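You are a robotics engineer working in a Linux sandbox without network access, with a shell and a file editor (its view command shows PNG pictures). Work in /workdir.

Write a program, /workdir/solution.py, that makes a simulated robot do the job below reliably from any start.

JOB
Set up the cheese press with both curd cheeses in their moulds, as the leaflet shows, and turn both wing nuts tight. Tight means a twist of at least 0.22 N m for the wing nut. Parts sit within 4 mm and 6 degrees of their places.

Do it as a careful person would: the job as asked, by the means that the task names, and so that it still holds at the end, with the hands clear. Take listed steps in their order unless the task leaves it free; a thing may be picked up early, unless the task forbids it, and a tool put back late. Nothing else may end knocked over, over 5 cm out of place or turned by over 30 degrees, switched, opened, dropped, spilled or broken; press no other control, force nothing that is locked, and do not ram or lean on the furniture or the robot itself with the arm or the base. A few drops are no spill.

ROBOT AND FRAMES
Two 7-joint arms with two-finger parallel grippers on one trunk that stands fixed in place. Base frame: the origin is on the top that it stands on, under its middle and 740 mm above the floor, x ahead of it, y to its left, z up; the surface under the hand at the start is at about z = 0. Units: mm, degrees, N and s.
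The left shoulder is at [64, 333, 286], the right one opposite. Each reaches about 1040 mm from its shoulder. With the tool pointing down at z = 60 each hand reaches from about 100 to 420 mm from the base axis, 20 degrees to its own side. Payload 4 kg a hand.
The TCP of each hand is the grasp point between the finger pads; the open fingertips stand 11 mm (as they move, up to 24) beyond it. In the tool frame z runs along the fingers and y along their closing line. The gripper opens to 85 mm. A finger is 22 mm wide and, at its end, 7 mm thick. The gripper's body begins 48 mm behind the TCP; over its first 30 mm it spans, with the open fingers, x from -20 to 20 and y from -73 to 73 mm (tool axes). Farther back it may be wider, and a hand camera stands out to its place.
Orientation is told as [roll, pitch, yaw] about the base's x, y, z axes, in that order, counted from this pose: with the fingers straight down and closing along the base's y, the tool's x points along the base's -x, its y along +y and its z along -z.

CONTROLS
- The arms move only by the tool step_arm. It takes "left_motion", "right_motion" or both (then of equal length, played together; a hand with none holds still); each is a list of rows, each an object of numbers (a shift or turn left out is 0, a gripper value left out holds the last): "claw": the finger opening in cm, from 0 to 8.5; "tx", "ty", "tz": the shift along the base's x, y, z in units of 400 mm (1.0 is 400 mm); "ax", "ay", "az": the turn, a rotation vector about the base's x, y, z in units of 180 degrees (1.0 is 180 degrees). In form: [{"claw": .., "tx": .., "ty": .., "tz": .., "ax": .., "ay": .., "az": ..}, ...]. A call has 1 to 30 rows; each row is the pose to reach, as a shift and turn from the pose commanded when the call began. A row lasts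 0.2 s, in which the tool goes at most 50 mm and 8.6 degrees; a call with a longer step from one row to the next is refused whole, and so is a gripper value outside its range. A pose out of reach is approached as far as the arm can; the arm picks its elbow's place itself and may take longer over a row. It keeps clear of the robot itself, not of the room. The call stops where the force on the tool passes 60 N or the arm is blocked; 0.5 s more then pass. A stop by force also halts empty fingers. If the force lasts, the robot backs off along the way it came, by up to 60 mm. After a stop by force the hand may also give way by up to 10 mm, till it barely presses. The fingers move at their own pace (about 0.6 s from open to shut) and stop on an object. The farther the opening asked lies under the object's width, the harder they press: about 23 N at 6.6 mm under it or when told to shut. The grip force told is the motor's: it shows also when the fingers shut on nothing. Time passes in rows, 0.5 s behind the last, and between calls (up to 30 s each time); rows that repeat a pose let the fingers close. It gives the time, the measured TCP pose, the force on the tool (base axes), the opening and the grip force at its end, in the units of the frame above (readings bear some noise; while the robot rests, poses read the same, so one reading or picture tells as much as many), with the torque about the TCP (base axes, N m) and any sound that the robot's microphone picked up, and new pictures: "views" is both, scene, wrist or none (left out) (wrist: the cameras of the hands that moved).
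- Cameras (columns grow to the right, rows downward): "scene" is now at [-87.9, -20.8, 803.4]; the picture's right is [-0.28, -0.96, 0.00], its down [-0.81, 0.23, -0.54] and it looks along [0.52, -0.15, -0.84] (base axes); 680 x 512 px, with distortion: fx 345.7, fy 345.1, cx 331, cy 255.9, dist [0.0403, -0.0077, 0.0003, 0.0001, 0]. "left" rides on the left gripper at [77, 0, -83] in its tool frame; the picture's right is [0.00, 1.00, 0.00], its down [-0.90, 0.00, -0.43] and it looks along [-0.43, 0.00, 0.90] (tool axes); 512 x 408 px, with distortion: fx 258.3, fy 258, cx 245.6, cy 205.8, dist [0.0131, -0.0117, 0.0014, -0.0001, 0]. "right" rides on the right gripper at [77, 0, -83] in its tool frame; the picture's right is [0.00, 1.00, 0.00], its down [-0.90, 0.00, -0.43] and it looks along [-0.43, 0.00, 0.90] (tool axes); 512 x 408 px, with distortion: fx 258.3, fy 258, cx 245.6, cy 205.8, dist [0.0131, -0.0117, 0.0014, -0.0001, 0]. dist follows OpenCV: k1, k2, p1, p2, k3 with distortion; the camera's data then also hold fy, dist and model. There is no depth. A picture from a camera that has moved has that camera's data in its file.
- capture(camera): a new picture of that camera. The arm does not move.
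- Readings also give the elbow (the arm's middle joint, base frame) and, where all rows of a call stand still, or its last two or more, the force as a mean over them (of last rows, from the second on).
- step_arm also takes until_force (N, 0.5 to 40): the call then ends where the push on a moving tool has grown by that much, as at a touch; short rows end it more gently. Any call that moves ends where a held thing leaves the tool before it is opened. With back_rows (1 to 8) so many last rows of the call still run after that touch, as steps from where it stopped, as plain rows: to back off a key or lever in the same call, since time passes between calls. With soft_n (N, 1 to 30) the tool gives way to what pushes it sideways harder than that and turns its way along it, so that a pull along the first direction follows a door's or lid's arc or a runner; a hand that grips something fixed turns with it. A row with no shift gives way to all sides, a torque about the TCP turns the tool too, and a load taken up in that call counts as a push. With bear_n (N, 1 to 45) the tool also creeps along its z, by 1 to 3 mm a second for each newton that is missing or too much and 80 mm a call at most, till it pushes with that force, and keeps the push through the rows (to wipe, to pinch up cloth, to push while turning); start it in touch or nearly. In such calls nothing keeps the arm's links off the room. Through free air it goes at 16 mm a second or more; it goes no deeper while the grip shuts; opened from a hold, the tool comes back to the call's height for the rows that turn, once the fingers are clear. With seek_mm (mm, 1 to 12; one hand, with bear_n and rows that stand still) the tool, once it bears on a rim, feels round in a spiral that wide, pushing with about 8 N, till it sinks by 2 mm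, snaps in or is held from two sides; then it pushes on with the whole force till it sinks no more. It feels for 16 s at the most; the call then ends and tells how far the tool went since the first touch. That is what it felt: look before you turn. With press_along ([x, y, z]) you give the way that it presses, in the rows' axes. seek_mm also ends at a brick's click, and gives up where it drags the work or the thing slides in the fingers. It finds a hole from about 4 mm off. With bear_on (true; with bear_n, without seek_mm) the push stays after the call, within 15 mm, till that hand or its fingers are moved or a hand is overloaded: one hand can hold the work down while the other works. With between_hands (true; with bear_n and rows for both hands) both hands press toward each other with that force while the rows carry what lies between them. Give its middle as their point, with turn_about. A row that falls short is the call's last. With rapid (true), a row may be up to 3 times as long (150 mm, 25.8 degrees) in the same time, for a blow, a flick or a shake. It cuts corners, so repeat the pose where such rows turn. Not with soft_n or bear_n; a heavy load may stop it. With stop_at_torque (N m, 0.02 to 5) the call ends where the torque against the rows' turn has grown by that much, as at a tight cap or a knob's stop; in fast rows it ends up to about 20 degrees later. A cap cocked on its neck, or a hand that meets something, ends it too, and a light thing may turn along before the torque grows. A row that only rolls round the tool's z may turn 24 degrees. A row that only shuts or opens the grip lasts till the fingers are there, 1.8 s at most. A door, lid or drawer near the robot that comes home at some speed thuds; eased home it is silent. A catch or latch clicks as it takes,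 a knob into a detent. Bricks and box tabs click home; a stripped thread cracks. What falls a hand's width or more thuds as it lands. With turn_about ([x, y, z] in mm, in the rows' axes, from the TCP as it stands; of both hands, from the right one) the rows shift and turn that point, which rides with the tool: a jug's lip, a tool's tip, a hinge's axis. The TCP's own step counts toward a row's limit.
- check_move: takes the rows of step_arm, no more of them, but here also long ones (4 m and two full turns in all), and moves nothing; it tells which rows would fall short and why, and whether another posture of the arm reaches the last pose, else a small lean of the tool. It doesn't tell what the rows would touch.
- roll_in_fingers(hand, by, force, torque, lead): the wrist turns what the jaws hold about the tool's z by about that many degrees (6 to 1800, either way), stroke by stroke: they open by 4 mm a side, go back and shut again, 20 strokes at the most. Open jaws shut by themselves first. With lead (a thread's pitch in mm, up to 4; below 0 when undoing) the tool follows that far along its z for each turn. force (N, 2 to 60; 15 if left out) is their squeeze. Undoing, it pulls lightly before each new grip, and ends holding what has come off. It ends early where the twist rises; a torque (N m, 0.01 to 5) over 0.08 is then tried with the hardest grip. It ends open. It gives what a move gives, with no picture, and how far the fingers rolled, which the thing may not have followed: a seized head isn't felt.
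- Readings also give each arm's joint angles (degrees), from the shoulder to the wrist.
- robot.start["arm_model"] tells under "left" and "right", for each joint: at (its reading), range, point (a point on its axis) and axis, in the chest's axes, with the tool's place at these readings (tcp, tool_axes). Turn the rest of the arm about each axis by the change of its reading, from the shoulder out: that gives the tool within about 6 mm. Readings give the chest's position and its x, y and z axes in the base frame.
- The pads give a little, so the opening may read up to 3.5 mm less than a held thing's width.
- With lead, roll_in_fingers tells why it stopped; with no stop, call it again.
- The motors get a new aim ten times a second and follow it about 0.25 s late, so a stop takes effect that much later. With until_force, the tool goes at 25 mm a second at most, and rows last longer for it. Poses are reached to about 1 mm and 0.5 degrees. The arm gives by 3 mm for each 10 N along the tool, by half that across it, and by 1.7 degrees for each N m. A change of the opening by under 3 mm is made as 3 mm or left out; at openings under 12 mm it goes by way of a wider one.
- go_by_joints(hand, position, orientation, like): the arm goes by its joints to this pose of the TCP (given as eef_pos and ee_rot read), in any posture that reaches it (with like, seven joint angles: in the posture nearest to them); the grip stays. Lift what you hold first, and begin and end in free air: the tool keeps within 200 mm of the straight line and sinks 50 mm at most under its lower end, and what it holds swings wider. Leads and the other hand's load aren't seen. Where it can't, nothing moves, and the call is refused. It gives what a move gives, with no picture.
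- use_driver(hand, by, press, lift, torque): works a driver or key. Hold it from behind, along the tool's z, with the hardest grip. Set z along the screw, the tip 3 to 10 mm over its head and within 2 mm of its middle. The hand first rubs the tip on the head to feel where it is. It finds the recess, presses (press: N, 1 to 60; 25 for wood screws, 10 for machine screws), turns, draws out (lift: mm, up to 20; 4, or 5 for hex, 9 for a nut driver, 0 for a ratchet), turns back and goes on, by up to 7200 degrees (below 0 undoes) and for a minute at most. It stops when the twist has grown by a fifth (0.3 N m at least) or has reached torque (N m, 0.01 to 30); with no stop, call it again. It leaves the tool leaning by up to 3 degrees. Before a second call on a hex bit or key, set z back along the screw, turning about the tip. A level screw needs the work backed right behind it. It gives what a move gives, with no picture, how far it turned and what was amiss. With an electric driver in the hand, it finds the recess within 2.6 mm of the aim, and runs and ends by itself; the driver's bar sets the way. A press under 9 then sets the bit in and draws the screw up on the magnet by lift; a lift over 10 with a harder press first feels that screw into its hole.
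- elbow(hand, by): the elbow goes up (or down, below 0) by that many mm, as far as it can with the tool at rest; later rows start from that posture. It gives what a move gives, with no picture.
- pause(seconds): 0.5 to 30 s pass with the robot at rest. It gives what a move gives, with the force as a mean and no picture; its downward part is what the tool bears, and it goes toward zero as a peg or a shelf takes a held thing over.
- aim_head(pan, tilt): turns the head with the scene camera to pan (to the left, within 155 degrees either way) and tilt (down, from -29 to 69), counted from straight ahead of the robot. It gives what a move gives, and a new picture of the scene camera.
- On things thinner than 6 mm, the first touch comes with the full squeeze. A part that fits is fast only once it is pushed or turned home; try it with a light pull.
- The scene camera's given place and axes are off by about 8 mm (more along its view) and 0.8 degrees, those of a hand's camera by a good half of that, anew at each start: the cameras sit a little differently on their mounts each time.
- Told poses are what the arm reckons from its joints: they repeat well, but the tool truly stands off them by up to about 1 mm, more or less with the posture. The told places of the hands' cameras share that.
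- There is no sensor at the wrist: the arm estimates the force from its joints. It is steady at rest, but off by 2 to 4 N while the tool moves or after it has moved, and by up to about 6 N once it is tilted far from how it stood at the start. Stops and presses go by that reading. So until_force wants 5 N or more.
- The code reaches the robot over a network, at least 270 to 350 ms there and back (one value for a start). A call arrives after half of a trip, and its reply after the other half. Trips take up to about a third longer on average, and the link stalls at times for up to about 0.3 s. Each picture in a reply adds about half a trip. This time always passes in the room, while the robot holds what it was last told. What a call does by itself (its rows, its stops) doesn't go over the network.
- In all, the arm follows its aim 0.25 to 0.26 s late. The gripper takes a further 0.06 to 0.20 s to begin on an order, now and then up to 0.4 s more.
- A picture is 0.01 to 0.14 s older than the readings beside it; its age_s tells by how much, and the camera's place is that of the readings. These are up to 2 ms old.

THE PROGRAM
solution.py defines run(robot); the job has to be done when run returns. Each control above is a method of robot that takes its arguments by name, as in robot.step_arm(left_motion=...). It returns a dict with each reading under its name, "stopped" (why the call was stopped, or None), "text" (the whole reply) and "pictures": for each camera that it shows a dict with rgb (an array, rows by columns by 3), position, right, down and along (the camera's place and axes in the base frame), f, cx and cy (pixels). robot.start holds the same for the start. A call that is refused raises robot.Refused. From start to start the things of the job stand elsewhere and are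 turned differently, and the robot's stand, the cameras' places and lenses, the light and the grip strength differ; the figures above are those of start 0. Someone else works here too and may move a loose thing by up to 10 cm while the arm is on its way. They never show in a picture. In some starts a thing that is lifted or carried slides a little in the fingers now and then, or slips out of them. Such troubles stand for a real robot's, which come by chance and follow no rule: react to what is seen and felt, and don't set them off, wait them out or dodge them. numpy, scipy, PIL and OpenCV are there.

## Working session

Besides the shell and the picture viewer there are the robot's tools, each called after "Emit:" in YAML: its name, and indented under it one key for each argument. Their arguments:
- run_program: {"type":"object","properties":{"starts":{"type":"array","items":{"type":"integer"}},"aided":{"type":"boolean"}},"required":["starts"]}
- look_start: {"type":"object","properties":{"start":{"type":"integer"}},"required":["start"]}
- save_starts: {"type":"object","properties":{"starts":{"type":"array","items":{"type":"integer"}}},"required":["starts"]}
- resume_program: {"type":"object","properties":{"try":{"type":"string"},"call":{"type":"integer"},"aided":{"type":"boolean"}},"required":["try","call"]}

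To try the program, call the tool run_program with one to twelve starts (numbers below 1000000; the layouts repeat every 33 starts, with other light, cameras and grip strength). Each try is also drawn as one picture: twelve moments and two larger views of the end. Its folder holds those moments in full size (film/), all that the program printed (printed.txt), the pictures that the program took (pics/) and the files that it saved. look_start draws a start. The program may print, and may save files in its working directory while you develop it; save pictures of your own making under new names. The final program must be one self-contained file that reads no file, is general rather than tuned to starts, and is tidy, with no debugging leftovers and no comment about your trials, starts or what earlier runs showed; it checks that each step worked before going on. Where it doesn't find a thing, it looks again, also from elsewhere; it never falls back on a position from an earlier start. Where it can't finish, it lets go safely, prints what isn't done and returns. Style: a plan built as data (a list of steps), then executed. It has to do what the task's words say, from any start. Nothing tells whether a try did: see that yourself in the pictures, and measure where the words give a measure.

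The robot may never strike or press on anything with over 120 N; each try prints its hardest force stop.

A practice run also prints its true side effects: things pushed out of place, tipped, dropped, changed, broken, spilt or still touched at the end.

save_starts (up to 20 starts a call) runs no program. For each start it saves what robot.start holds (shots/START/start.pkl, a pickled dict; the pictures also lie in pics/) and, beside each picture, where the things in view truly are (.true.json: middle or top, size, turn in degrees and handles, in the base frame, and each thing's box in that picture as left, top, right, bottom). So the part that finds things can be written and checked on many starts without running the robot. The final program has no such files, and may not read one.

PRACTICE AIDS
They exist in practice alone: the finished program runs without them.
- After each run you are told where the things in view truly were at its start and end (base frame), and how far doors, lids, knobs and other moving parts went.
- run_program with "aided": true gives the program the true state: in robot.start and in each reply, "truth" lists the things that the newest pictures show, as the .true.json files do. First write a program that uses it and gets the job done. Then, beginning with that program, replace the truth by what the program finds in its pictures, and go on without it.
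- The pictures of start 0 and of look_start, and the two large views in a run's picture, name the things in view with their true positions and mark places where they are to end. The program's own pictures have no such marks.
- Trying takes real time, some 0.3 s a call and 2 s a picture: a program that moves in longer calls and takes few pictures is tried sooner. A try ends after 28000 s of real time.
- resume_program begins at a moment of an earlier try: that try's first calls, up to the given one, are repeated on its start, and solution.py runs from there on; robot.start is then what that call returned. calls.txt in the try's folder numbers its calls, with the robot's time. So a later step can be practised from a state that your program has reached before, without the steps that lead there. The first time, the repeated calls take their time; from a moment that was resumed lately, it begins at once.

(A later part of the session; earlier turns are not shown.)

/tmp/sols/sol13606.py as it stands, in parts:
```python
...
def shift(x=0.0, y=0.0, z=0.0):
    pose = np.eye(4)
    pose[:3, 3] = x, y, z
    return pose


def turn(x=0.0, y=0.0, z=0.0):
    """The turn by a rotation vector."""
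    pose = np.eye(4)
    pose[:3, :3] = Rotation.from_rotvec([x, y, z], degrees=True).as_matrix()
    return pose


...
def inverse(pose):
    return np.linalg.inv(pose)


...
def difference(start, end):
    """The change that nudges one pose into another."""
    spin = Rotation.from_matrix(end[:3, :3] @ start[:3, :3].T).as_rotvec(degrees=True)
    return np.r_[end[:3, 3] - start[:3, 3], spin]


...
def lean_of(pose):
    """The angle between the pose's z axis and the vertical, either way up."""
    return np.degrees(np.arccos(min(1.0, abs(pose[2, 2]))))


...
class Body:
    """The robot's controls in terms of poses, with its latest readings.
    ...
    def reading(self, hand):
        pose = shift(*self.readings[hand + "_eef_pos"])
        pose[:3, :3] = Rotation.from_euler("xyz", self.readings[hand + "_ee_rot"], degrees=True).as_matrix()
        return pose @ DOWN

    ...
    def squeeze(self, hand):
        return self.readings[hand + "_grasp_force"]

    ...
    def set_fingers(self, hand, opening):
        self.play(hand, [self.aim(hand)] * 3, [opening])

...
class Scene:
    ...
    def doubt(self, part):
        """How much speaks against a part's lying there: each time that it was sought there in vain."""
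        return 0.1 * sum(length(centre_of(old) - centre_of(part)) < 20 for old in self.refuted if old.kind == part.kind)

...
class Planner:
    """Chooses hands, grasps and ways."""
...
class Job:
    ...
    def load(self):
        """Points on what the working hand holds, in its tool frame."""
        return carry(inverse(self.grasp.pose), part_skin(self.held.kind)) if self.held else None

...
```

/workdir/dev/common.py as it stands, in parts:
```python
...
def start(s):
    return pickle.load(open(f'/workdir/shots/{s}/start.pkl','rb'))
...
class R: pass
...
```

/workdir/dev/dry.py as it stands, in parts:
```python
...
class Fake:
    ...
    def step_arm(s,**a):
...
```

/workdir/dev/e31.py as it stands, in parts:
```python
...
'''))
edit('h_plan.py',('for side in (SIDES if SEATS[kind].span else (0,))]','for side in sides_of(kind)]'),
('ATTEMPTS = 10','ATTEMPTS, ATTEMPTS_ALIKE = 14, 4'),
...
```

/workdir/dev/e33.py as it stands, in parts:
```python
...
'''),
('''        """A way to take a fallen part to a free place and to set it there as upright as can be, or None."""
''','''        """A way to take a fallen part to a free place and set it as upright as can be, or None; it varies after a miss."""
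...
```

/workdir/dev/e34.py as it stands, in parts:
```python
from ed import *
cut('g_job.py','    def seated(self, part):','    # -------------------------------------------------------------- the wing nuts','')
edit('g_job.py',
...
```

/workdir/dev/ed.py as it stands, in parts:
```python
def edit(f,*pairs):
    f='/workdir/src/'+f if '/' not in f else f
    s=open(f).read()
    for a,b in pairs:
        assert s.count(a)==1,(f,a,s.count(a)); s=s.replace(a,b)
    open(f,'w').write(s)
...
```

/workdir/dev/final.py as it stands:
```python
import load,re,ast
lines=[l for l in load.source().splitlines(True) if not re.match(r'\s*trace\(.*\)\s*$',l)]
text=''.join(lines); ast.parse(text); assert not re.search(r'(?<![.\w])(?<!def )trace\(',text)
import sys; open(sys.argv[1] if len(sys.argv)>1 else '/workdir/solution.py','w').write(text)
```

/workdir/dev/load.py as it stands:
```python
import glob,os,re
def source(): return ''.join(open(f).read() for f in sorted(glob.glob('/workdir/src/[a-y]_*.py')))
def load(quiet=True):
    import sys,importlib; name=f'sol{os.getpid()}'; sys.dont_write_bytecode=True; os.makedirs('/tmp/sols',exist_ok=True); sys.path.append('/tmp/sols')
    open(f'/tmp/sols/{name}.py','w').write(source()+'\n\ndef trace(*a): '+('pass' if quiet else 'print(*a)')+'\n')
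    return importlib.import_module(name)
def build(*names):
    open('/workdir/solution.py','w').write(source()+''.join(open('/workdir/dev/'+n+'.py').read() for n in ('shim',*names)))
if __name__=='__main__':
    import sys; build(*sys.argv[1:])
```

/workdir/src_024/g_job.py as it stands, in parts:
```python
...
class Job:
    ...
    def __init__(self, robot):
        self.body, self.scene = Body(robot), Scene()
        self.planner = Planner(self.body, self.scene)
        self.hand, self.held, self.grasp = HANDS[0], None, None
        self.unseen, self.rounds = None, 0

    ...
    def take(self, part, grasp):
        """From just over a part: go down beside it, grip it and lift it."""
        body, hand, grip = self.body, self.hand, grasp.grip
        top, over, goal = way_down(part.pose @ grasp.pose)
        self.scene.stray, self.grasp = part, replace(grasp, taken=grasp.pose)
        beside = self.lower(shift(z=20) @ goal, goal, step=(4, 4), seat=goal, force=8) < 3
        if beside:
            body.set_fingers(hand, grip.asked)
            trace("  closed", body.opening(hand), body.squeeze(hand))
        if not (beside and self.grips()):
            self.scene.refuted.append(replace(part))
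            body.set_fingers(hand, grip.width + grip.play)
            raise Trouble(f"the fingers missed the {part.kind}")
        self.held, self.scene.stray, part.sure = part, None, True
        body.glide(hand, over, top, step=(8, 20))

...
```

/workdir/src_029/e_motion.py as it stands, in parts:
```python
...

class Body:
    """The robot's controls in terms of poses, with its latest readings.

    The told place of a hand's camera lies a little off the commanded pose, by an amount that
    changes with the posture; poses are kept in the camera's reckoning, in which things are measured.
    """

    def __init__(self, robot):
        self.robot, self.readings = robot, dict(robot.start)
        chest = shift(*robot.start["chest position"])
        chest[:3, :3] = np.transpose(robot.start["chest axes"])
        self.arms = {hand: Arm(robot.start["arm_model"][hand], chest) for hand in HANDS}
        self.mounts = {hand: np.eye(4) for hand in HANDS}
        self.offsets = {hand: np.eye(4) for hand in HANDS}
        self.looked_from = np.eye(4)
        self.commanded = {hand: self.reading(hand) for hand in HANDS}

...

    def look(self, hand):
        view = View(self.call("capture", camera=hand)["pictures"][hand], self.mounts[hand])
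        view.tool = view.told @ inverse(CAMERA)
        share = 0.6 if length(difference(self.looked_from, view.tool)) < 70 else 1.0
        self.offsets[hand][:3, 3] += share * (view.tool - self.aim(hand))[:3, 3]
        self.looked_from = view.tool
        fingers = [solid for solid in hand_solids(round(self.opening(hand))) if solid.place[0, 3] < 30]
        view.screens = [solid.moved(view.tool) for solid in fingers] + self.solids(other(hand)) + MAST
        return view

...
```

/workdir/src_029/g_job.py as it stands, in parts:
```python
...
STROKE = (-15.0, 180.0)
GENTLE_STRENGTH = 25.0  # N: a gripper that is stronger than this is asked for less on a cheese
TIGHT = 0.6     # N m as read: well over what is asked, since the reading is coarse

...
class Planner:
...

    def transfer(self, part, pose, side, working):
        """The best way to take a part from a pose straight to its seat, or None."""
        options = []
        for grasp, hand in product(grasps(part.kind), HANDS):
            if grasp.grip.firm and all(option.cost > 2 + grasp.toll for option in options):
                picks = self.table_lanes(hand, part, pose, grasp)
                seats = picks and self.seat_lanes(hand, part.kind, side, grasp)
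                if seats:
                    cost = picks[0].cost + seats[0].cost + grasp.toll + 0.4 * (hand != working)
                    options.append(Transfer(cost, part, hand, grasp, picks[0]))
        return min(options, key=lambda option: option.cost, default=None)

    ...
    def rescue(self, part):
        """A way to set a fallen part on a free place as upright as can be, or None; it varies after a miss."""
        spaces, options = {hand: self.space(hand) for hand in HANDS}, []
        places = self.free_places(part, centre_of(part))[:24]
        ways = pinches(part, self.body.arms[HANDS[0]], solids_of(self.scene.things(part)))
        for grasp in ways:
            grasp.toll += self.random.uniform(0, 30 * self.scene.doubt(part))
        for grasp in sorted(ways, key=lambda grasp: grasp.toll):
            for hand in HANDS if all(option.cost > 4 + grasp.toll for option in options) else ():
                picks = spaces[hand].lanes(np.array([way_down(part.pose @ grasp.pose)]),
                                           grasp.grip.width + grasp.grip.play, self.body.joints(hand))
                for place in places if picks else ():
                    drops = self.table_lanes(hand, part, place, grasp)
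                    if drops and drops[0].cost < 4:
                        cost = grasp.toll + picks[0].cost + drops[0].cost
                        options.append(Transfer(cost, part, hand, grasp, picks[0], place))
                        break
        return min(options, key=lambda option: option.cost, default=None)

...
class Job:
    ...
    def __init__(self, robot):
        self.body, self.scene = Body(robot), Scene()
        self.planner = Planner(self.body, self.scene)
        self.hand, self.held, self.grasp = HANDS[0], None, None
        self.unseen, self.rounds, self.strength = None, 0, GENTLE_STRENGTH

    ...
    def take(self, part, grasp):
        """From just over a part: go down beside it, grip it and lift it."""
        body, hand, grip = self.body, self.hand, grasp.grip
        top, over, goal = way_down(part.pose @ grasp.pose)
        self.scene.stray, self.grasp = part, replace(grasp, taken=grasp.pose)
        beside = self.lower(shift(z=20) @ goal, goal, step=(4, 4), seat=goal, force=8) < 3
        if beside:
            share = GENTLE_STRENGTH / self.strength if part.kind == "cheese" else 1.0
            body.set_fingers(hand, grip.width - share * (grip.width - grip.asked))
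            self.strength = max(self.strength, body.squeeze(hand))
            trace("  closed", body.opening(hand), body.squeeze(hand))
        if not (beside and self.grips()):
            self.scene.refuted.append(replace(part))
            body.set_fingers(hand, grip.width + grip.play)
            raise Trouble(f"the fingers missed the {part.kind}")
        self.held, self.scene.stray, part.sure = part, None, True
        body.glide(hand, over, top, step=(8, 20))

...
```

View /workdir/v/c60.png

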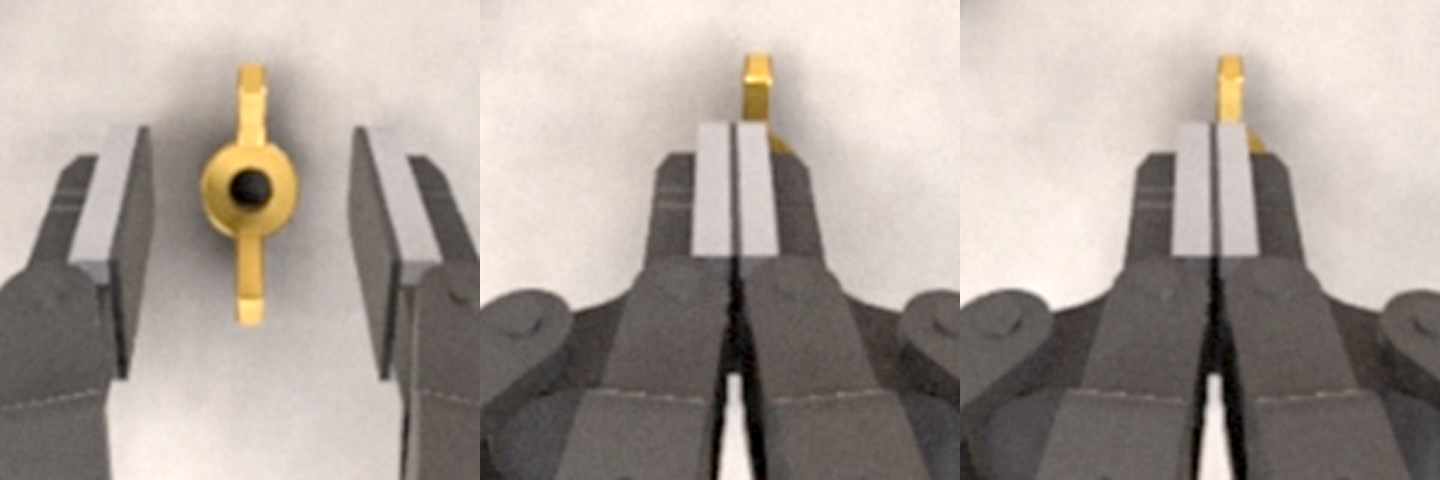

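```bash
cd /workdir; cat > solution.py <<'E'
import numpy as np
from scipy.spatial.transform import Rotation as R
def show(tag, r):
    p = r["pictures"]["right"]
    M = R.from_euler("xyz", r["right_ee_rot"], degrees=True).as_matrix() @ np.diag([-1, 1, -1])
    tcp = np.array(p["position"]) - M @ (77, 0, -83)
    print(tag, r["right_eef_pos"], r["right_ee_rot"], "cam-eef", np.round(tcp - r["right_eef_pos"], 1), "F", r["right_ft_force"], "w", r["right_width"], (r.get("stopped") or "")[:20], np.round(r["right_joint angles"]))
def run(robot):
    show("start", robot.start)
    show("down", robot.step_arm(right_motion=[{"tz": -25 / 400 * i / 7} for i in range(1, 8)], until_force=8, views="wrist"))
    show("touch", robot.step_arm(right_motion=[{"tz": -0.6 / 400 * i} for i in range(1, 30)], until_force=6, views="wrist"))
    show("up", robot.step_arm(right_motion=[{"tz": 20 / 400 * i} for i in range(1, 9)], views="wrist"))
    for k in range(4):
        show("on", robot.step_arm(right_motion=[{"tx": 3 / 400 * i, "ty": -7 / 400 * i} for i in range(1, 11)], views="wrist"))
E
```

```text
(no output)
```

Emit:
resume_program:
  try: "030_start220"
  call: 398
  aided: true

```text
start 220: the program ran to its end; ended at 1072 s after 7 calls; force stops 0; side effects: none; picture: runs/033_start220/film.png
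truly, at the start (base frame, mm): cheese press base middle [384.0, -167.0, 80.0], turned -90.0 degrees; whey tray middle [173.0, 22.0, 9.0], turned 63.0 degrees; wooden press bar middle [438.0, -474.0, 8.0], turned -94.0 degrees; red top bar middle [613.0, -434.0, 6.0], turned 136.0 degrees; cheese mould middle [511.0, -125.0, 24.0], turned 77.0 degrees; curd cheese middle [207.0, -568.0, 17.0], turned -161.0 degrees; wooden follower middle [477.0, 32.0, 14.0], turned 73.0 degrees; press spring middle [337.0, -689.0, 12.0], turned -43.0 degrees; cheese mould middle [512.0, 242.0, 24.0], turned -132.0 degrees; curd cheese middle [262.0, -191.0, 17.0], turned -143.0 degrees; wooden follower middle [415.0, 173.0, 14.0], turned -157.0 degrees; press spring middle [266.0, -450.0, 12.0], turned 132.0 degrees; wing nut middle [176.0, 310.0, 9.0], turned -55.0 degrees; wing nut middle [377.0, 28.0, 9.0], turned -106.0 degrees; curd board middle [350.0, -415.0, 5.0], turned -90.0 degrees; cheese press leaflet middle [690.0, -95.0, 133.0], turned -94.0 degrees
truly, at the end (base frame, mm): cheese press base middle [384.0, -167.0, 80.0], turned -90.0 degrees; whey tray middle [385.0, -167.0, 33.0], turned 90.0 degrees; wooden press bar middle [384.0, -167.0, 102.0], turned -90.0 degrees; red top bar middle [384.0, -168.0, 140.0], turned 90.0 degrees; cheese mould middle [385.0, -127.0, 52.0], turned 107.0 degrees; wooden follower middle [385.0, -127.0, 80.0], turned 88.0 degrees; press spring middle [384.0, -67.0, 122.0], turned 83.0 degrees; cheese mould middle [385.0, -208.0, 52.0], turned 154.0 degrees; wooden follower middle [386.0, -208.0, 80.0], turned -171.0 degrees; press spring middle [385.0, -268.0, 122.0], turned -178.0 degrees; wing nut middle [174.0, 315.0, 9.0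], turned -57.0 degrees; wing nut middle [384.0, -65.0, 162.0], turned -120.0 degrees; cheese press leaflet middle [690.0, -95.0, 133.0], turned -94.0 degrees
start [177.9, 308.1, 58.4] [0.0, 30.2, -55.7] cam-eef [ 0.7 -0.3 -5.1] F [0.0, -1.1, 1.1] w 35.6  [ 67.  51.  -2.  84. -44.  35.  91.]
down [178.2, 308.7, 33.8] [0.0, 30.2, -55.7] cam-eef [ 0.8 -0.3 -5. ] F [-0.8, -0.4, 2.4] w 35.6  [ 66.  54.  -3.  84. -44.  33.  93.]
touch [178.4, 308.5, 25.3] [0.0, 30.2, -55.7] cam-eef [ 0.5 -0.1 -5. ] F [-2.0, -1.3, 2.8] w 35.6 stopped in row 21 (r [ 66.  55.  -4.  84. -44.  32.  94.]
up [177.7, 308.4, 185.9] [0.1, 30.1, -55.6] cam-eef [ 0.8 -0.4 -5.1] F [-1.4, -1.4, 1.0] w 35.6  [ 70.  41.   4.  78. -37.  50.  78.]
on [208.1, 238.8, 185.5] [0.1, 30.2, -55.7] cam-eef [ 0.6 -0.1 -5.3] F [-0.9, 0.8, 2.0] w 35.6  [ 62.  35.   1.  90. -38.  47.  87.]
on [238.0, 169.2, 185.3] [0.1, 30.2, -55.7] cam-eef [ 0.6 -0.5 -5. ] F [-1.3, 0.0, 1.1] w 35.6  [ 55.  30.   1.  99. -41.  48.  97.]
on [268.2, 98.6, 185.1] [0.1, 30.2, -55.7] cam-eef [ 0.8 -0.2 -5. ] F [-0.4, -1.2, 1.5] w 35.6  [ 46.  26.   0. 106. -41.  50. 107.]
on [298.1, 28.4, 185.4] [0.1, 30.2, -55.7] cam-eef [ 0.7  0.2 -5.2] F [-2.8, -0.1, 2.8] w 35.6  [ 38.  24.   3. 110. -40.  54. 116.]
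```

Emit:
save_starts:
  starts: [220,212,214,216,211,208]

```text
shots/220: start.pkl, pics/000_scene.true.json, pics/000_right.true.json, pics/000_left.true.json
shots/212: start.pkl, pics/000_scene.true.json, pics/000_right.true.json, pics/000_left.true.json
shots/214: start.pkl, pics/000_scene.true.json, pics/000_right.true.json, pics/000_left.true.json
shots/216: start.pkl, pics/000_scene.true.json, pics/000_right.true.json, pics/000_left.true.json
shots/211: start.pkl, pics/000_scene.true.json, pics/000_right.true.json, pics/000_left.true.json
shots/208: start.pkl, pics/000_scene.true.json, pics/000_right.true.json, pics/000_left.true.json
```

```bash
cd /workdir/dev; cat > /tmp/q.py <<'E'
import sys; sys.path.insert(0,'/workdir/dev')
from common import *; from load import load; import glob
S=load(); np.set_printoptions(precision=1,suppress=True,linewidth=200)
def rel(r,p,h):
    told=S.shift(*p['position']); told[:3,:3]=np.transpose([p['right'],p['down'],p['along']])
    e=S.shift(*r[h+'_eef_pos']); e[:3,:3]=S.Rotation.from_euler('xyz',r[h+'_ee_rot'],degrees=True).as_matrix(); e=e@S.DOWN
    tool=told@S.inverse(S.CAMERA); return S.difference(np.eye(4),S.inverse(e)@tool),tool[:3,3]-e[:3,3],S.lean_of(e@S.DOWN)
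out=[]
for s in list(range(33))+[220,212,214,216,211,208]:
    try: st=start(s)
    except Exception as e: print(s,'none'); continue
    out.append((s,[rel(st,st['pictures'][h],h)[0] for h in('left','right')]))
for s,d in out:
    if s>100 or np.abs(d).max()>1.0: print(s,*d)
rows=[]
for d in sorted(glob.glob('/workdir/runs/02[03468]_*')):
    f=open(d+'/log.pkl','rb'); s=int(d.split('start')[1])
    while f.peek(1):
        l=pickle.load(f); h=l['hand']; t,w,lean=rel(l['readings'],l['pic'],h); rows.append([s,h=='left',lean,*t,*w])
rows=np.array(rows)
for a,b in((0,5),(5,20),(20,35),(35,70)):
    m=(rows[:,2]>=a)&(rows[:,2]<b); print(a,b,m.sum(),'world z',np.percentile(rows[m,11],[0,5,50,95,100]))
for s in np.unique(rows[:,0]):
    med=[np.median(rows[(rows[:,0]==s)&(rows[:,1]==h)][:,3:12],0) for h in(1,0)]
    if np.abs(med).max()>0.9: print(s,*med)
E
python3 /tmp/q.py
```

```text
1 [-0.4 -0.1 -0.  -0.   0.1 -0. ] [ 2.  -0.4  1.2  0.   0.1 -0.1]
11 [-0.4  0.2 -0.2 -0.1 -0.1  0. ] [-1.1 -0.   0.2 -0.  -0.   0. ]
22 [-0.3 -0.1  0.2  0.  -0.   0.1] [-0.1 -1.   0.4  0.   0.   0. ]
26 [-1.  -0.1  1.2  0.  -0.1 -0. ] [-0.5 -0.7  0.4  0.   0.  -0. ]
220 [-0.2  0.3  0.2  0.   0.  -0.1] [-2.8 -0.4  4.6 -0.   0.1 -0.1]
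212 [-0.   0.1  0.4 -0.  -0.1  0. ] [ 0.6  0.   0.3  0.  -0.  -0. ]
214 [-0.4  0.6 -0.  -0.1 -0.  -0.1] [-1.1  0.3  0.2 -0.1 -0.1 -0. ]
216 [-0.3 -0.1 -0.  -0.1  0.1  0. ] [-0.3 -0.7  0.2 -0.1  0.1  0. ]
211 [-0.1 -0.3 -0.2 -0.  -0.1 -0. ] [ 0.5 -0.4  0.1 -0.  -0.  -0. ]
208 [-0.2 -0.1  0.1  0.1  0.  -0.1] [ 0.2 -0.7  0.3  0.1  0.  -0. ]
0 5 4463 world z [-4.4 -0.8 -0.2  0.3  1.2]
5 20 315 world z [-4.6 -1.4 -0.2  0.4  0.9]
20 35 270 world z [-2.6 -0.8 -0.2  0.2  0.5]
35 70 71 world z [-1.1 -0.7 -0.2  0.3  0.5]
102.0 [ 0.  -0.   0.1  0.   0.1  0.1  0.1 -0.1 -0.1] [-0.9 -0.4  1.  -0.1 -0.   0.   0.1 -0.9 -1. ]
103.0 [-0.1 -0.2  0.1  0.   0.   0.   0.3  0.2 -0.1] [-0.9  0.4  2.  -0.   0.   0.   0.7 -0.2 -2.1]
107.0 [-0.1  0.1  0.1 -0.   0.1 -0.   0.  -0.2 -0.1] [-0.3  0.8  0.2 -0.  -0.  -0.  -0.  -1.1 -0.2]
113.0 [-0.2  0.1  0.1 -0.  -0.  -0.1  0.5 -0.2 -0.1] [-0.2  0.8  0.3 -0.1  0.1 -0.1  1.  -0.7 -0.3]
116.0 [-1.8  0.   3.8 -0.   0.   0.   0.2  0.9 -3.9] [-0.4 -0.5  0.2  0.   0.   0.1 -0.5 -0.5 -0.2]
119.0 [-0.1  0.1  0.1 -0.   0.   0.  -0.2 -0.  -0.1] [-0.9 -0.4  0.2  0.  -0.   0.  -1.  -0.4 -0.2]
122.0 [-0.2  0.   0.1 -0.  -0.   0.  -0.2 -0.2 -0.1] [-0.8 -0.5  0.4  0.  -0.   0.  -0.5 -0.9 -0.4]
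127.0 [-0.2  0.   0.1  0.  -0.  -0.  -0.4 -0.1 -0.1] [-0.7 -0.5  0.2  0.1 -0.  -0.  -1.1 -0.4 -0.2]
148.0 [-0.3  0.   0.1  0.  -0.   0.  -0.4  0.  -0.1] [-0.6 -0.3  0.2  0.  -0.   0.  -1.  -0.1 -0.2]
numpy/_core/fromnumeric.py:3860: RuntimeWarning: Mean of empty slice.
  return _methods._mean(a, axis=axis, dtype=dtype,
numpy/_core/_methods.py:136: RuntimeWarning: invalid value encountered in divide
  ret = um.true_divide(
```

```bash
cd /workdir/dev; grep -n "class Body" ../src/*.py; cat > /tmp/e.py <<'E'
import sys,glob; sys.path.insert(0,'/workdir/dev')
from ed import *
f=[f for f in glob.glob('/workdir/src/*.py') if 'class Body' in open(f).read()][0]
edit(f,
('''        self.looked_from = np.eye(4)
''','''        self.heights = {hand: [] for hand in HANDS}
        self.looked_from = np.eye(4)
'''),
('''    def look(self, hand):
''','''    def tool_at(self, hand, camera):
        """The tool's pose that goes with the told pose of its camera.

        A camera may sit forward or back on its mount; how far is told by its heights against those of the tool.
        """
        self.heights[hand].append((camera[2, 2], (camera - self.reading(hand) @ CAMERA)[2, 3]))
        slopes, excess = np.transpose(self.heights[hand])
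        return camera @ shift(z=-slopes @ excess / (slopes @ slopes)) @ inverse(CAMERA)

    def look(self, hand):
'''),
('view.tool = view.told @ inverse(CAMERA)','view.tool = self.tool_at(hand, view.told)'))
edit('g_job.py',
('''GENTLE_STRENGTH = 25.0  # N: a gripper that is stronger than this is asked for less on a cheese
''',''),
('self.unseen, self.rounds, self.strength = None, 0, GENTLE_STRENGTH','self.unseen, self.rounds = None, 0'),
('''            share = GENTLE_STRENGTH / self.strength if part.kind == "cheese" else 1.0
            body.set_fingers(hand, grip.width - share * (grip.width - grip.asked))
            self.strength = max(self.strength, body.squeeze(hand))
''','''            body.set_fingers(hand, grip.asked)
'''),
('''    def transfer(self, part, pose, side, working):''','''    def whim(self, part):
        """A toll by chance that grows with each miss at a part, so that other ways get their turn."""
        return self.random.uniform(0, 30 * self.scene.doubt(part))

    def transfer(self, part, pose, side, working):'''),
('cost = picks[0].cost + seats[0].cost + grasp.toll + 0.4 * (hand != working)','cost = picks[0].cost + seats[0].cost + grasp.toll + 0.4 * (hand != working) + self.whim(part)'),
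('grasp.toll += self.random.uniform(0, 30 * self.scene.doubt(part))','grasp.toll += self.whim(part)'),
('as upright as can be, or None; it varies after a miss."""','as upright as can be, or None."""'))
edit('h_plan.py',('14, 4','18, 6'))
E
python3 /tmp/e.py; cat > /tmp/q.py <<'E'
import sys; sys.path.insert(0,'/workdir/dev')
from common import *; from load import load; import glob
S=load(); np.set_printoptions(precision=1,suppress=True,linewidth=200)
for d in ['023_start116','020_start103','020_start102','024_start129','024_start131','024_start122','020_start107']:
    f=open('/workdir/runs/'+d+'/log.pkl','rb'); s=int(d.split('start')[1]); r=R(); r.start=pickle.load(open(f'/workdir/runs/{d}/start.pkl','rb')) if os.path.exists(f'/workdir/runs/{d}/start.pkl') else start(0)
    b=S.Body(r); E={'left':[],'right':[]}; Z={'left':[],'right':[]}
    while f.peek(1):
        l=pickle.load(f); h=l['hand']; p=l['pic']; b.readings.update(l['readings'])
        told=S.shift(*p['position']); told[:3,:3]=np.transpose([p['right'],p['down'],p['along']])
        t=b.tool_at(h,told); E[h].append((S.inverse(t@S.CAMERA)@told)[2,3]); Z[h].append((t-b.reading(h))[2,3])
    print(d,*[(h,np.array(E[h])[[0,3,len(E[h])//2,-1]],'resid z',np.percentile(Z[h],[0,100])) for h in E])
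E
python3 /tmp/q.py | sed 's/array//g'
```

```text
../src/e_motion.py:142:class Body:
023_start116 ('left', ([4.5, 4.3, 4.2, 4.2]), 'resid z', ([-0.6,  0.7])) ('right', ([0.3, 0.4, 0.2, 0.2]), 'resid z', ([-0.5,  0.6]))
020_start103 ('left', ([ 0. ,  0.1, -0. ,  0.1]), 'resid z', ([-0.7,  0.7])) ('right', ([2. , 2.2, 2.2, 2.2]), 'resid z', ([-0.5,  1.1]))
020_start102 ('left', ([0.5, 0.2, 0.1, 0.1]), 'resid z', ([-1. ,  0.4])) ('right', ([1.1, 1. , 1.1, 1.1]), 'resid z', ([-0.7,  0.7]))
024_start129 ('left', ([-0.1,  0.2,  0.1,  0.2]), 'resid z', ([-1.7,  0.7])) ('right', ([-0.3, -0. ,  0.2,  0.2]), 'resid z', ([-0.7,  0.5]))
024_start131 ('left', ([0.3, 0.3, 0.2, 0.1]), 'resid z', ([-1.6,  0.5])) ('right', ([0.4, 0.6, 0.4, 0.4]), 'resid z', ([-0.8,  0.7]))
024_start122 ('left', ([-0.4,  0.1,  0.1,  0.1]), 'resid z', ([-0.7,  1. ])) ('right', ([0.2, 0.5, 0.4, 0.4]), 'resid z', ([-0.5,  0.6]))
020_start107 ('left', ([-0.1, -0.1,  0. ,  0.1]), 'resid z', ([-0.9,  0.7])) ('right', ([0.3, 0.2, 0.3, 0.3]), 'resid z', ([-1. ,  0.6]))
```

```bash
cd /workdir/dev; python3 load.py
tail -2 ../solution.py
```

```text
    except Exception: print(traceback.format_exc()[-400:]); trace(traceback.format_exc())
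Job.__init__,Body.look,Body.call=init,look,call
```

Emit:
run_program:
  starts: [220,212,214]

```text
start 220: the program ran to its end; ended at 1339 s after 511 calls; force stops 0; side effects: none; picture: runs/035_start220/film.png
truly, at the start (base frame, mm): cheese press base middle [384.0, -167.0, 80.0], turned -90.0 degrees; whey tray middle [173.0, 22.0, 9.0], turned 63.0 degrees; wooden press bar middle [438.0, -474.0, 8.0], turned -94.0 degrees; red top bar middle [613.0, -434.0, 6.0], turned 136.0 degrees; cheese mould middle [511.0, -125.0, 24.0], turned 77.0 degrees; curd cheese middle [207.0, -568.0, 17.0], turned -161.0 degrees; wooden follower middle [477.0, 32.0, 14.0], turned 73.0 degrees; press spring middle [337.0, -689.0, 12.0], turned -43.0 degrees; cheese mould middle [512.0, 242.0, 24.0], turned -132.0 degrees; curd cheese middle [262.0, -191.0, 17.0], turned -143.0 degrees; wooden follower middle [415.0, 173.0, 14.0], turned -157.0 degrees; press spring middle [266.0, -450.0, 12.0], turned 132.0 degrees; wing nut middle [176.0, 310.0, 9.0], turned -55.0 degrees; wing nut middle [377.0, 28.0, 9.0], turned -106.0 degrees; curd board middle [350.0, -415.0, 5.0], turned -90.0 degrees; cheese press leaflet middle [690.0, -95.0, 133.0], turned -94.0 degrees
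truly, at the end (base frame, mm): cheese press base middle [384.0, -167.0, 80.0], turned -90.0 degrees; whey tray middle [385.0, -167.0, 33.0], turned 90.0 degrees; wooden press bar middle [384.0, -168.0, 102.0], turned -90.0 degrees; red top bar middle [385.0, -168.0, 140.0], turned 90.0 degrees; cheese mould middle [385.0, -129.0, 52.0], turned 108.0 degrees; wooden follower middle [385.0, -128.0, 80.0], turned 88.0 degrees; press spring middle [385.0, -67.0, 123.0], turned 81.0 degrees; cheese mould middle [385.0, -208.0, 52.0], turned 153.0 degrees; wooden follower middle [385.0, -207.0, 80.0], turned 129.0 degrees; press spring middle [385.0, -270.0, 121.0], turned 146.0 degrees; wing nut middle [384.0, -269.0, 154.0], turned 111.0 degrees; wing nut middle [384.0, -65.0, 156.0], turned 67.0 degrees
set the second wing nut in its place: the right arm was stopped: stopped in row 8 (right hand): the held thing left the tool; the commanded pose is now the measured one
The press is set up and both wing nuts are tight.

start 212: the program ran to its end; ended at 1282 s after 423 calls; force stops 0; side effects: none; picture: runs/035_start212/film.png
truly, at the start (base frame, mm): cheese press base middle [336.0, -103.0, 80.0], turned 42.0 degrees; whey tray middle [170.0, 120.0, 9.0], turned -48.0 degrees; wooden press bar middle [639.0, -223.0, 8.0], turned 140.0 degrees; red top bar middle [807.0, -154.0, 6.0], turned -40.0 degrees; cheese mould middle [394.0, 136.0, 24.0], turned -155.0 degrees; curd cheese middle [645.0, -382.0, 17.0], turned 148.0 degrees; wooden follower middle [109.0, 9.0, 14.0], turned -154.0 degrees; press spring middle [499.0, -430.0, 12.0], turned -178.0 degrees; cheese mould middle [-67.0, 134.0, 24.0], turned 20.0 degrees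; curd cheese middle [382.0, -288.0, 17.0], turned 91.0 degrees; wooden follower middle [306.0, 321.0, 14.0], turned -119.0 degrees; press spring middle [745.0, -205.0, 12.0], turned 9.0 degrees; wing nut middle [266.0, 210.0, 9.0], turned -102.0 degrees; wing nut middle [543.0, 0.0, 9.0], turned -142.0 degrees; cheese press leaflet middle [577.0, 191.0, 133.0], turned -47.0 degrees; curd board middle [541.0, -258.0, 5.0], turned -45.0 degrees
truly, at the end (base frame, mm): cheese press base middle [336.0, -103.0, 80.0], turned 42.0 degrees; whey tray middle [336.0, -103.0, 33.0], turned 42.0 degrees; wooden press bar middle [336.0, -103.0, 102.0], turned 42.0 degrees; red top bar middle [337.0, -103.0, 140.0], turned -138.0 degrees; cheese mould middle [365.0, -77.0, 52.0], turned -143.0 degrees; wooden follower middle [306.0, -130.0, 80.0], turned 173.0 degrees; press spring middle [411.0, -36.0, 121.0], turned -153.0 degrees; cheese mould middle [306.0, -129.0, 52.0], turned -28.0 degrees; wooden follower middle [365.0, -76.0, 79.0], turned 148.0 degrees; press spring middle [262.0, -171.0, 123.0], turned -36.0 degrees; wing nut middle [412.0, -36.0, 154.0], turned -10.0 degrees; wing nut middle [260.0, -171.0, 156.0], turned 93.0 degrees
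set the tray in its place: the right arm was stopped: stopped in row 7 (right hand): the held thing left the tool; the commanded pose is now the measured one
The press is set up and both wing nuts are tight.

start 214: the program ran to its end; ended at 1340 s after 446 calls; force stops 0; side effects: none; picture: runs/035_start214/film.png
truly, at the start (base frame, mm): cheese press base middle [498.0, -111.0, 80.0], turned 150.0 degrees; whey tray middle [234.0, -11.0, 9.0], turned 2.0 degrees; wooden press bar middle [889.0, 83.0, 8.0], turned -175.0 degrees; red top bar middle [913.0, 163.0, 6.0], turned 178.0 degrees; cheese mould middle [37.0, 161.0, 24.0], turned -12.0 degrees; curd cheese middle [806.0, -125.0, 17.0], turned -116.0 degrees; wooden follower middle [230.0, 98.0, 14.0], turned 31.0 degrees; press spring middle [686.0, -136.0, 12.0], turned 124.0 degrees; cheese mould middle [208.0, 280.0, 24.0], turned -84.0 degrees; curd cheese middle [628.0, 136.0, 17.0], turned -16.0 degrees; wooden follower middle [430.0, 161.0, 14.0], turned -55.0 degrees; press spring middle [597.0, 66.0, 12.0], turned -109.0 degrees; wing nut middle [294.0, 275.0, 9.0], turned -46.0 degrees; wing nut middle [275.0, -122.0, 9.0], turned 101.0 degrees; cheese press leaflet middle [601.0, 332.0, 133.0], turned -2.0 degrees
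truly, at the end (base frame, mm): cheese press base middle [498.0, -110.0, 80.0], turned 150.0 degrees; whey tray middle [498.0, -110.0, 33.0], turned -30.0 degrees; wooden press bar middle [498.0, -110.0, 102.0], turned 150.0 degrees; red top bar middle [498.0, -111.0, 139.0], turned 150.0 degrees; cheese mould middle [534.0, -129.0, 52.0], turned -102.0 degrees; wooden follower middle [463.0, -90.0, 80.0], turned 2.0 degrees; cheese mould middle [464.0, -90.0, 52.0], turned -98.0 degrees; wooden follower middle [533.0, -129.0, 80.0], turned -84.0 degrees; wing nut middle [587.0, -161.0, 154.0], turned -15.0 degrees; wing nut middle [409.0, -60.0, 155.0], turned 151.0 degrees; cheese press leaflet middle [601.0, 332.0, 133.0], turned -2.0 degrees
The press is set up and both wing nuts are tight.
```

```bash
cd /workdir/dev && python3 final.py && python3 unused.py ../solution.py; wc -l ../solution.py; grep -n "print(" ../solution.py; awk 'length>120' ../solution.py | head
```

```text
2491 lines; over 120: 0 max 120
2491 ../solution.py
426:            footprint(one.kind).moved(one.pose).distance(two.skin).min() < -5
445:def footprint(kind):
482:    gap = min((footprint("board").moved(board.pose).distance(centre_of(thing)) for board in boards), default=np.inf)
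1438:        self.ground = ground[footprint("leaflet").moved(leaflet.pose).distance(ground) > 10]
2478:            print(f"{step.text}: {trouble}")
2489:        print("Not done: " + "; ".join(step.text for step in plan))
2491:        print("The press is set up and both wing nuts are tight.")
```

```bash
cd /workdir && cp solution.py dev/final_036.py && cp -r src dev/src_036 2>/dev/null || true; ls; ls dev | head -50; sed -n 1,60p solution.py; sed -n 2380,2491p solution.py
```

```text
dev
final_029.py
pics
runs
shots
solution.py
src
src_020
src_024
src_026
src_029
src_before_019
src_before_fallen
src_before_wiring
start0
v
P.pkl
ba0.py
c1.py
c10.py
c11.py
c12.py
c13.py
c14.py
c15.py
c16.py
c17.py
c18.py
c19.py
c2.py
c20.py
c21.py
c22.py
c23.py
c24.py
c25.py
c26.py
c27.py
c28.py
c3.py
c31.py
c32.py
c33.py
c34.py
c35.py
c36.py
c4.py
c40.py
c41.py
c42.py
c43.py
c44.py
c45.py
c5.py
c50.py
c51.py
c52.py
c53.py
c54.py
c6.py
c60.py
c7.py
c8.py
c9.py
cal.py
cam0.py
"""Set up a cheese press as its leaflet shows and turn both wing nuts tight.

Every part is found in the pictures, measured again from close by before it is
gripped, measured in the fingers, set into its place under force guard and
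checked there.  Lengths are in mm, angles in degrees, poses are 4 x 4 matrices.
"""
from dataclasses import dataclass, replace
from functools import cached_property, lru_cache
from itertools import product
from operator import itemgetter

import cv2
import numpy as np
from scipy import ndimage
from scipy.optimize import least_squares
from scipy.sparse.csgraph import dijkstra
from scipy.spatial.transform import Rotation

first = itemgetter(0)


class Trouble(Exception):
    """Something did not go as planned."""


# ------------------------------------------------------------------ poses

def shift(x=0.0, y=0.0, z=0.0):
    pose = np.eye(4)
    pose[:3, 3] = x, y, z
    return pose


def turn(x=0.0, y=0.0, z=0.0):
    """The turn by a rotation vector."""
    pose = np.eye(4)
    pose[:3, :3] = Rotation.from_rotvec([x, y, z], degrees=True).as_matrix()
    return pose


def flat(x, y, yaw=0.0, z=0.0):
    return shift(x, y, z) @ turn(z=yaw)


def inverse(pose):
    return np.linalg.inv(pose)


def carry(pose, points):
    return points @ pose[:3, :3].T + pose[:3, 3]


def nudged(pose, change):
    """The pose shifted and turned about its own origin, along the outer axes."""
    result = turn(*change[3:]) @ pose
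    result[:3, 3] = pose[:3, 3] + change[:3]
    return result


def difference(start, end):
                   for lanes in [planner.nut_lanes(hand, side)] if lanes]
        if not options:
            raise Trouble("no hand can turn the wing nut")
        _, hand, lane = min(options, key=first)
        yaw = yaw_of(lane.tools[-1] @ turn(z=-STROKE[1]) @ DOWN)
        self.use(hand)
        self.travel(hand, lane.joints)
        nut = self.sight_nut(side)
        roll, height = (yaw - yaw_of(nut.pose) - STROKE[0]) % 180 + STROKE[0], nut.pose[2, 3]
        body.glide(hand, planner.nut_tool(side, yaw, 200) @ turn(z=roll), opening=NUT_OPENING)
        idle, is_tight = [], False
        while not is_tight and height > NUT_HOME + (-4 if tight else 1.0):
            home = planner.nut_tool(side, yaw, max(NUT_HOME + 4, height + 2.5))
            if idle:
                roll = STROKE[0]
                rolls = np.r_[STROKE[1], np.linspace(STROKE[1], roll, 16), roll, roll]
                body.play(hand, [home @ turn(z=angle) for angle in rolls], [NUT_OPENING] * 18 + [0])
            else:
                body.glide(hand, home @ turn(z=roll), step=8)
                body.set_fingers(hand, 0)
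            if abs(body.opening(hand) - NUT_GRIP.width) > 3.5:
                body.set_fingers(hand, NUT_OPENING)
                raise Trouble("the fingers missed the wing nut")
            pressed = len(idle) < 2 and height > NUT_HOME + 4
            is_tight = self.turn_nut(home, roll, np.median(idle or [0]), pressed)
            idle.append(body.twist(hand))
            height -= THREAD_PITCH * (STROKE[1] - max(roll, 0)) / 360
        if is_tight:
            body.glide(hand, body.aim(hand) @ turn(z=-15))
        body.set_fingers(hand, NUT_OPENING)
        body.glide(hand, shift(z=200 + tip_reach(NUT_GRIP.width) - body.aim(hand)[2, 3]) @ body.aim(hand), step=15)
        if self.sight_nut(side).pose[2, 3] > NUT_HOME + 3:
            raise Trouble("the wing nut has not come down to the bar")
        if tight and not is_tight:
            raise Trouble("the wing nut is not tight yet")

    def turn_nut(self, home, roll, idle, pressed):
        """One stroke, in small steps once the twist rises; tells whether the nut is tight."""
        body, hand, careful = self.body, self.hand, 0
        while roll < STROKE[1] - 1:
            goal = roll + 3 if careful else STROKE[1]
            rolls = np.linspace(roll, goal, int((goal - roll) / 9) + 2)[1:]
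            options = {"bear_n": 5} if pressed and not careful else {}
            stopped = body.play(hand, [home @ turn(z=angle) for angle in rolls], stop_at_torque=0.55, **options)
            roll = goal + (yaw_of(inverse(home @ turn(z=goal)) @ body.aim(hand)) - 10) % -360 + 10 if stopped else goal
            twist = body.twist(hand) - max(idle, 0)
            if twist > TIGHT:
                return True
            careful = 10 if stopped else max(careful - 1, 0)
        return False

    def stand_clear(self):
        """Leave whatever is held on the table, and take both hands away."""
        if self.held:
            self.set_down(self.planner.free_places(self.held, self.body.pose(self.hand)[:3, 3]))
        self.rest(self.hand)
        self.rest(other(self.hand))


# ------------------------------------------------------------------ the plan

@dataclass(frozen=True)
class Step:
    text: str
    action: object
    arguments: tuple = ()


LEAFLET_ORDER = ("tray", "mould", "cheese", "follower", "wooden bar", "spring", "red bar", "wing nut")
LAST_STEP = Step("stand clear", Job.stand_clear)   # taken also where the job cannot be finished
ATTEMPTS, ATTEMPTS_ALIKE = 18, 6


def make_plan():
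    names = {-1: "first ", 0: "", 1: "second "}
    plan = [Step("find the press", Job.find_press)]
    plan += [Step(f"measure the camera of the {hand} hand", Job.calibrate, (hand,)) for hand in HANDS]
    plan += [Step("measure the leaflet", Job.measure_leaflet), Step("look for the parts", Job.count_parts)]
    plan += [Step(f"set the {names[side]}{kind} in its place", Job.put, (kind, side))
             for kind in LEAFLET_ORDER for side in sides_of(kind)]
    plan += [Step("turn the first wing nut down to the bar", Job.screw, (-1, False)),
             Step("turn the second wing nut tight", Job.screw, (1, True)),
             Step("turn the first wing nut tight", Job.screw, (-1, True)),
             Step("try the second wing nut again", Job.screw, (1, True))]
    return plan


def carry_out(job, step):
    """Try a step, getting clear after each trouble; tells whether it was done."""
    troubles = []
    while len(troubles) < ATTEMPTS and max(map(troubles.count, troubles), default=0) < ATTEMPTS_ALIKE:
        try:
            if troubles:
                job.recover()
            step.action(job, *step.arguments)
            return True
        except (Trouble, job.body.robot.Refused, ValueError) as trouble:
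            troubles.append(str(trouble))
            print(f"{step.text}: {trouble}")
    return False


def run(robot):
    job, plan = Job(robot), make_plan()
    while plan and carry_out(job, plan[0]):
        plan.pop(0)
    if job.scene.press and not carry_out(job, LAST_STEP):
        plan.append(LAST_STEP)
    if plan:
        print("Not done: " + "; ".join(step.text for step in plan))
    else:
        print("The press is set up and both wing nuts are tight.")
```

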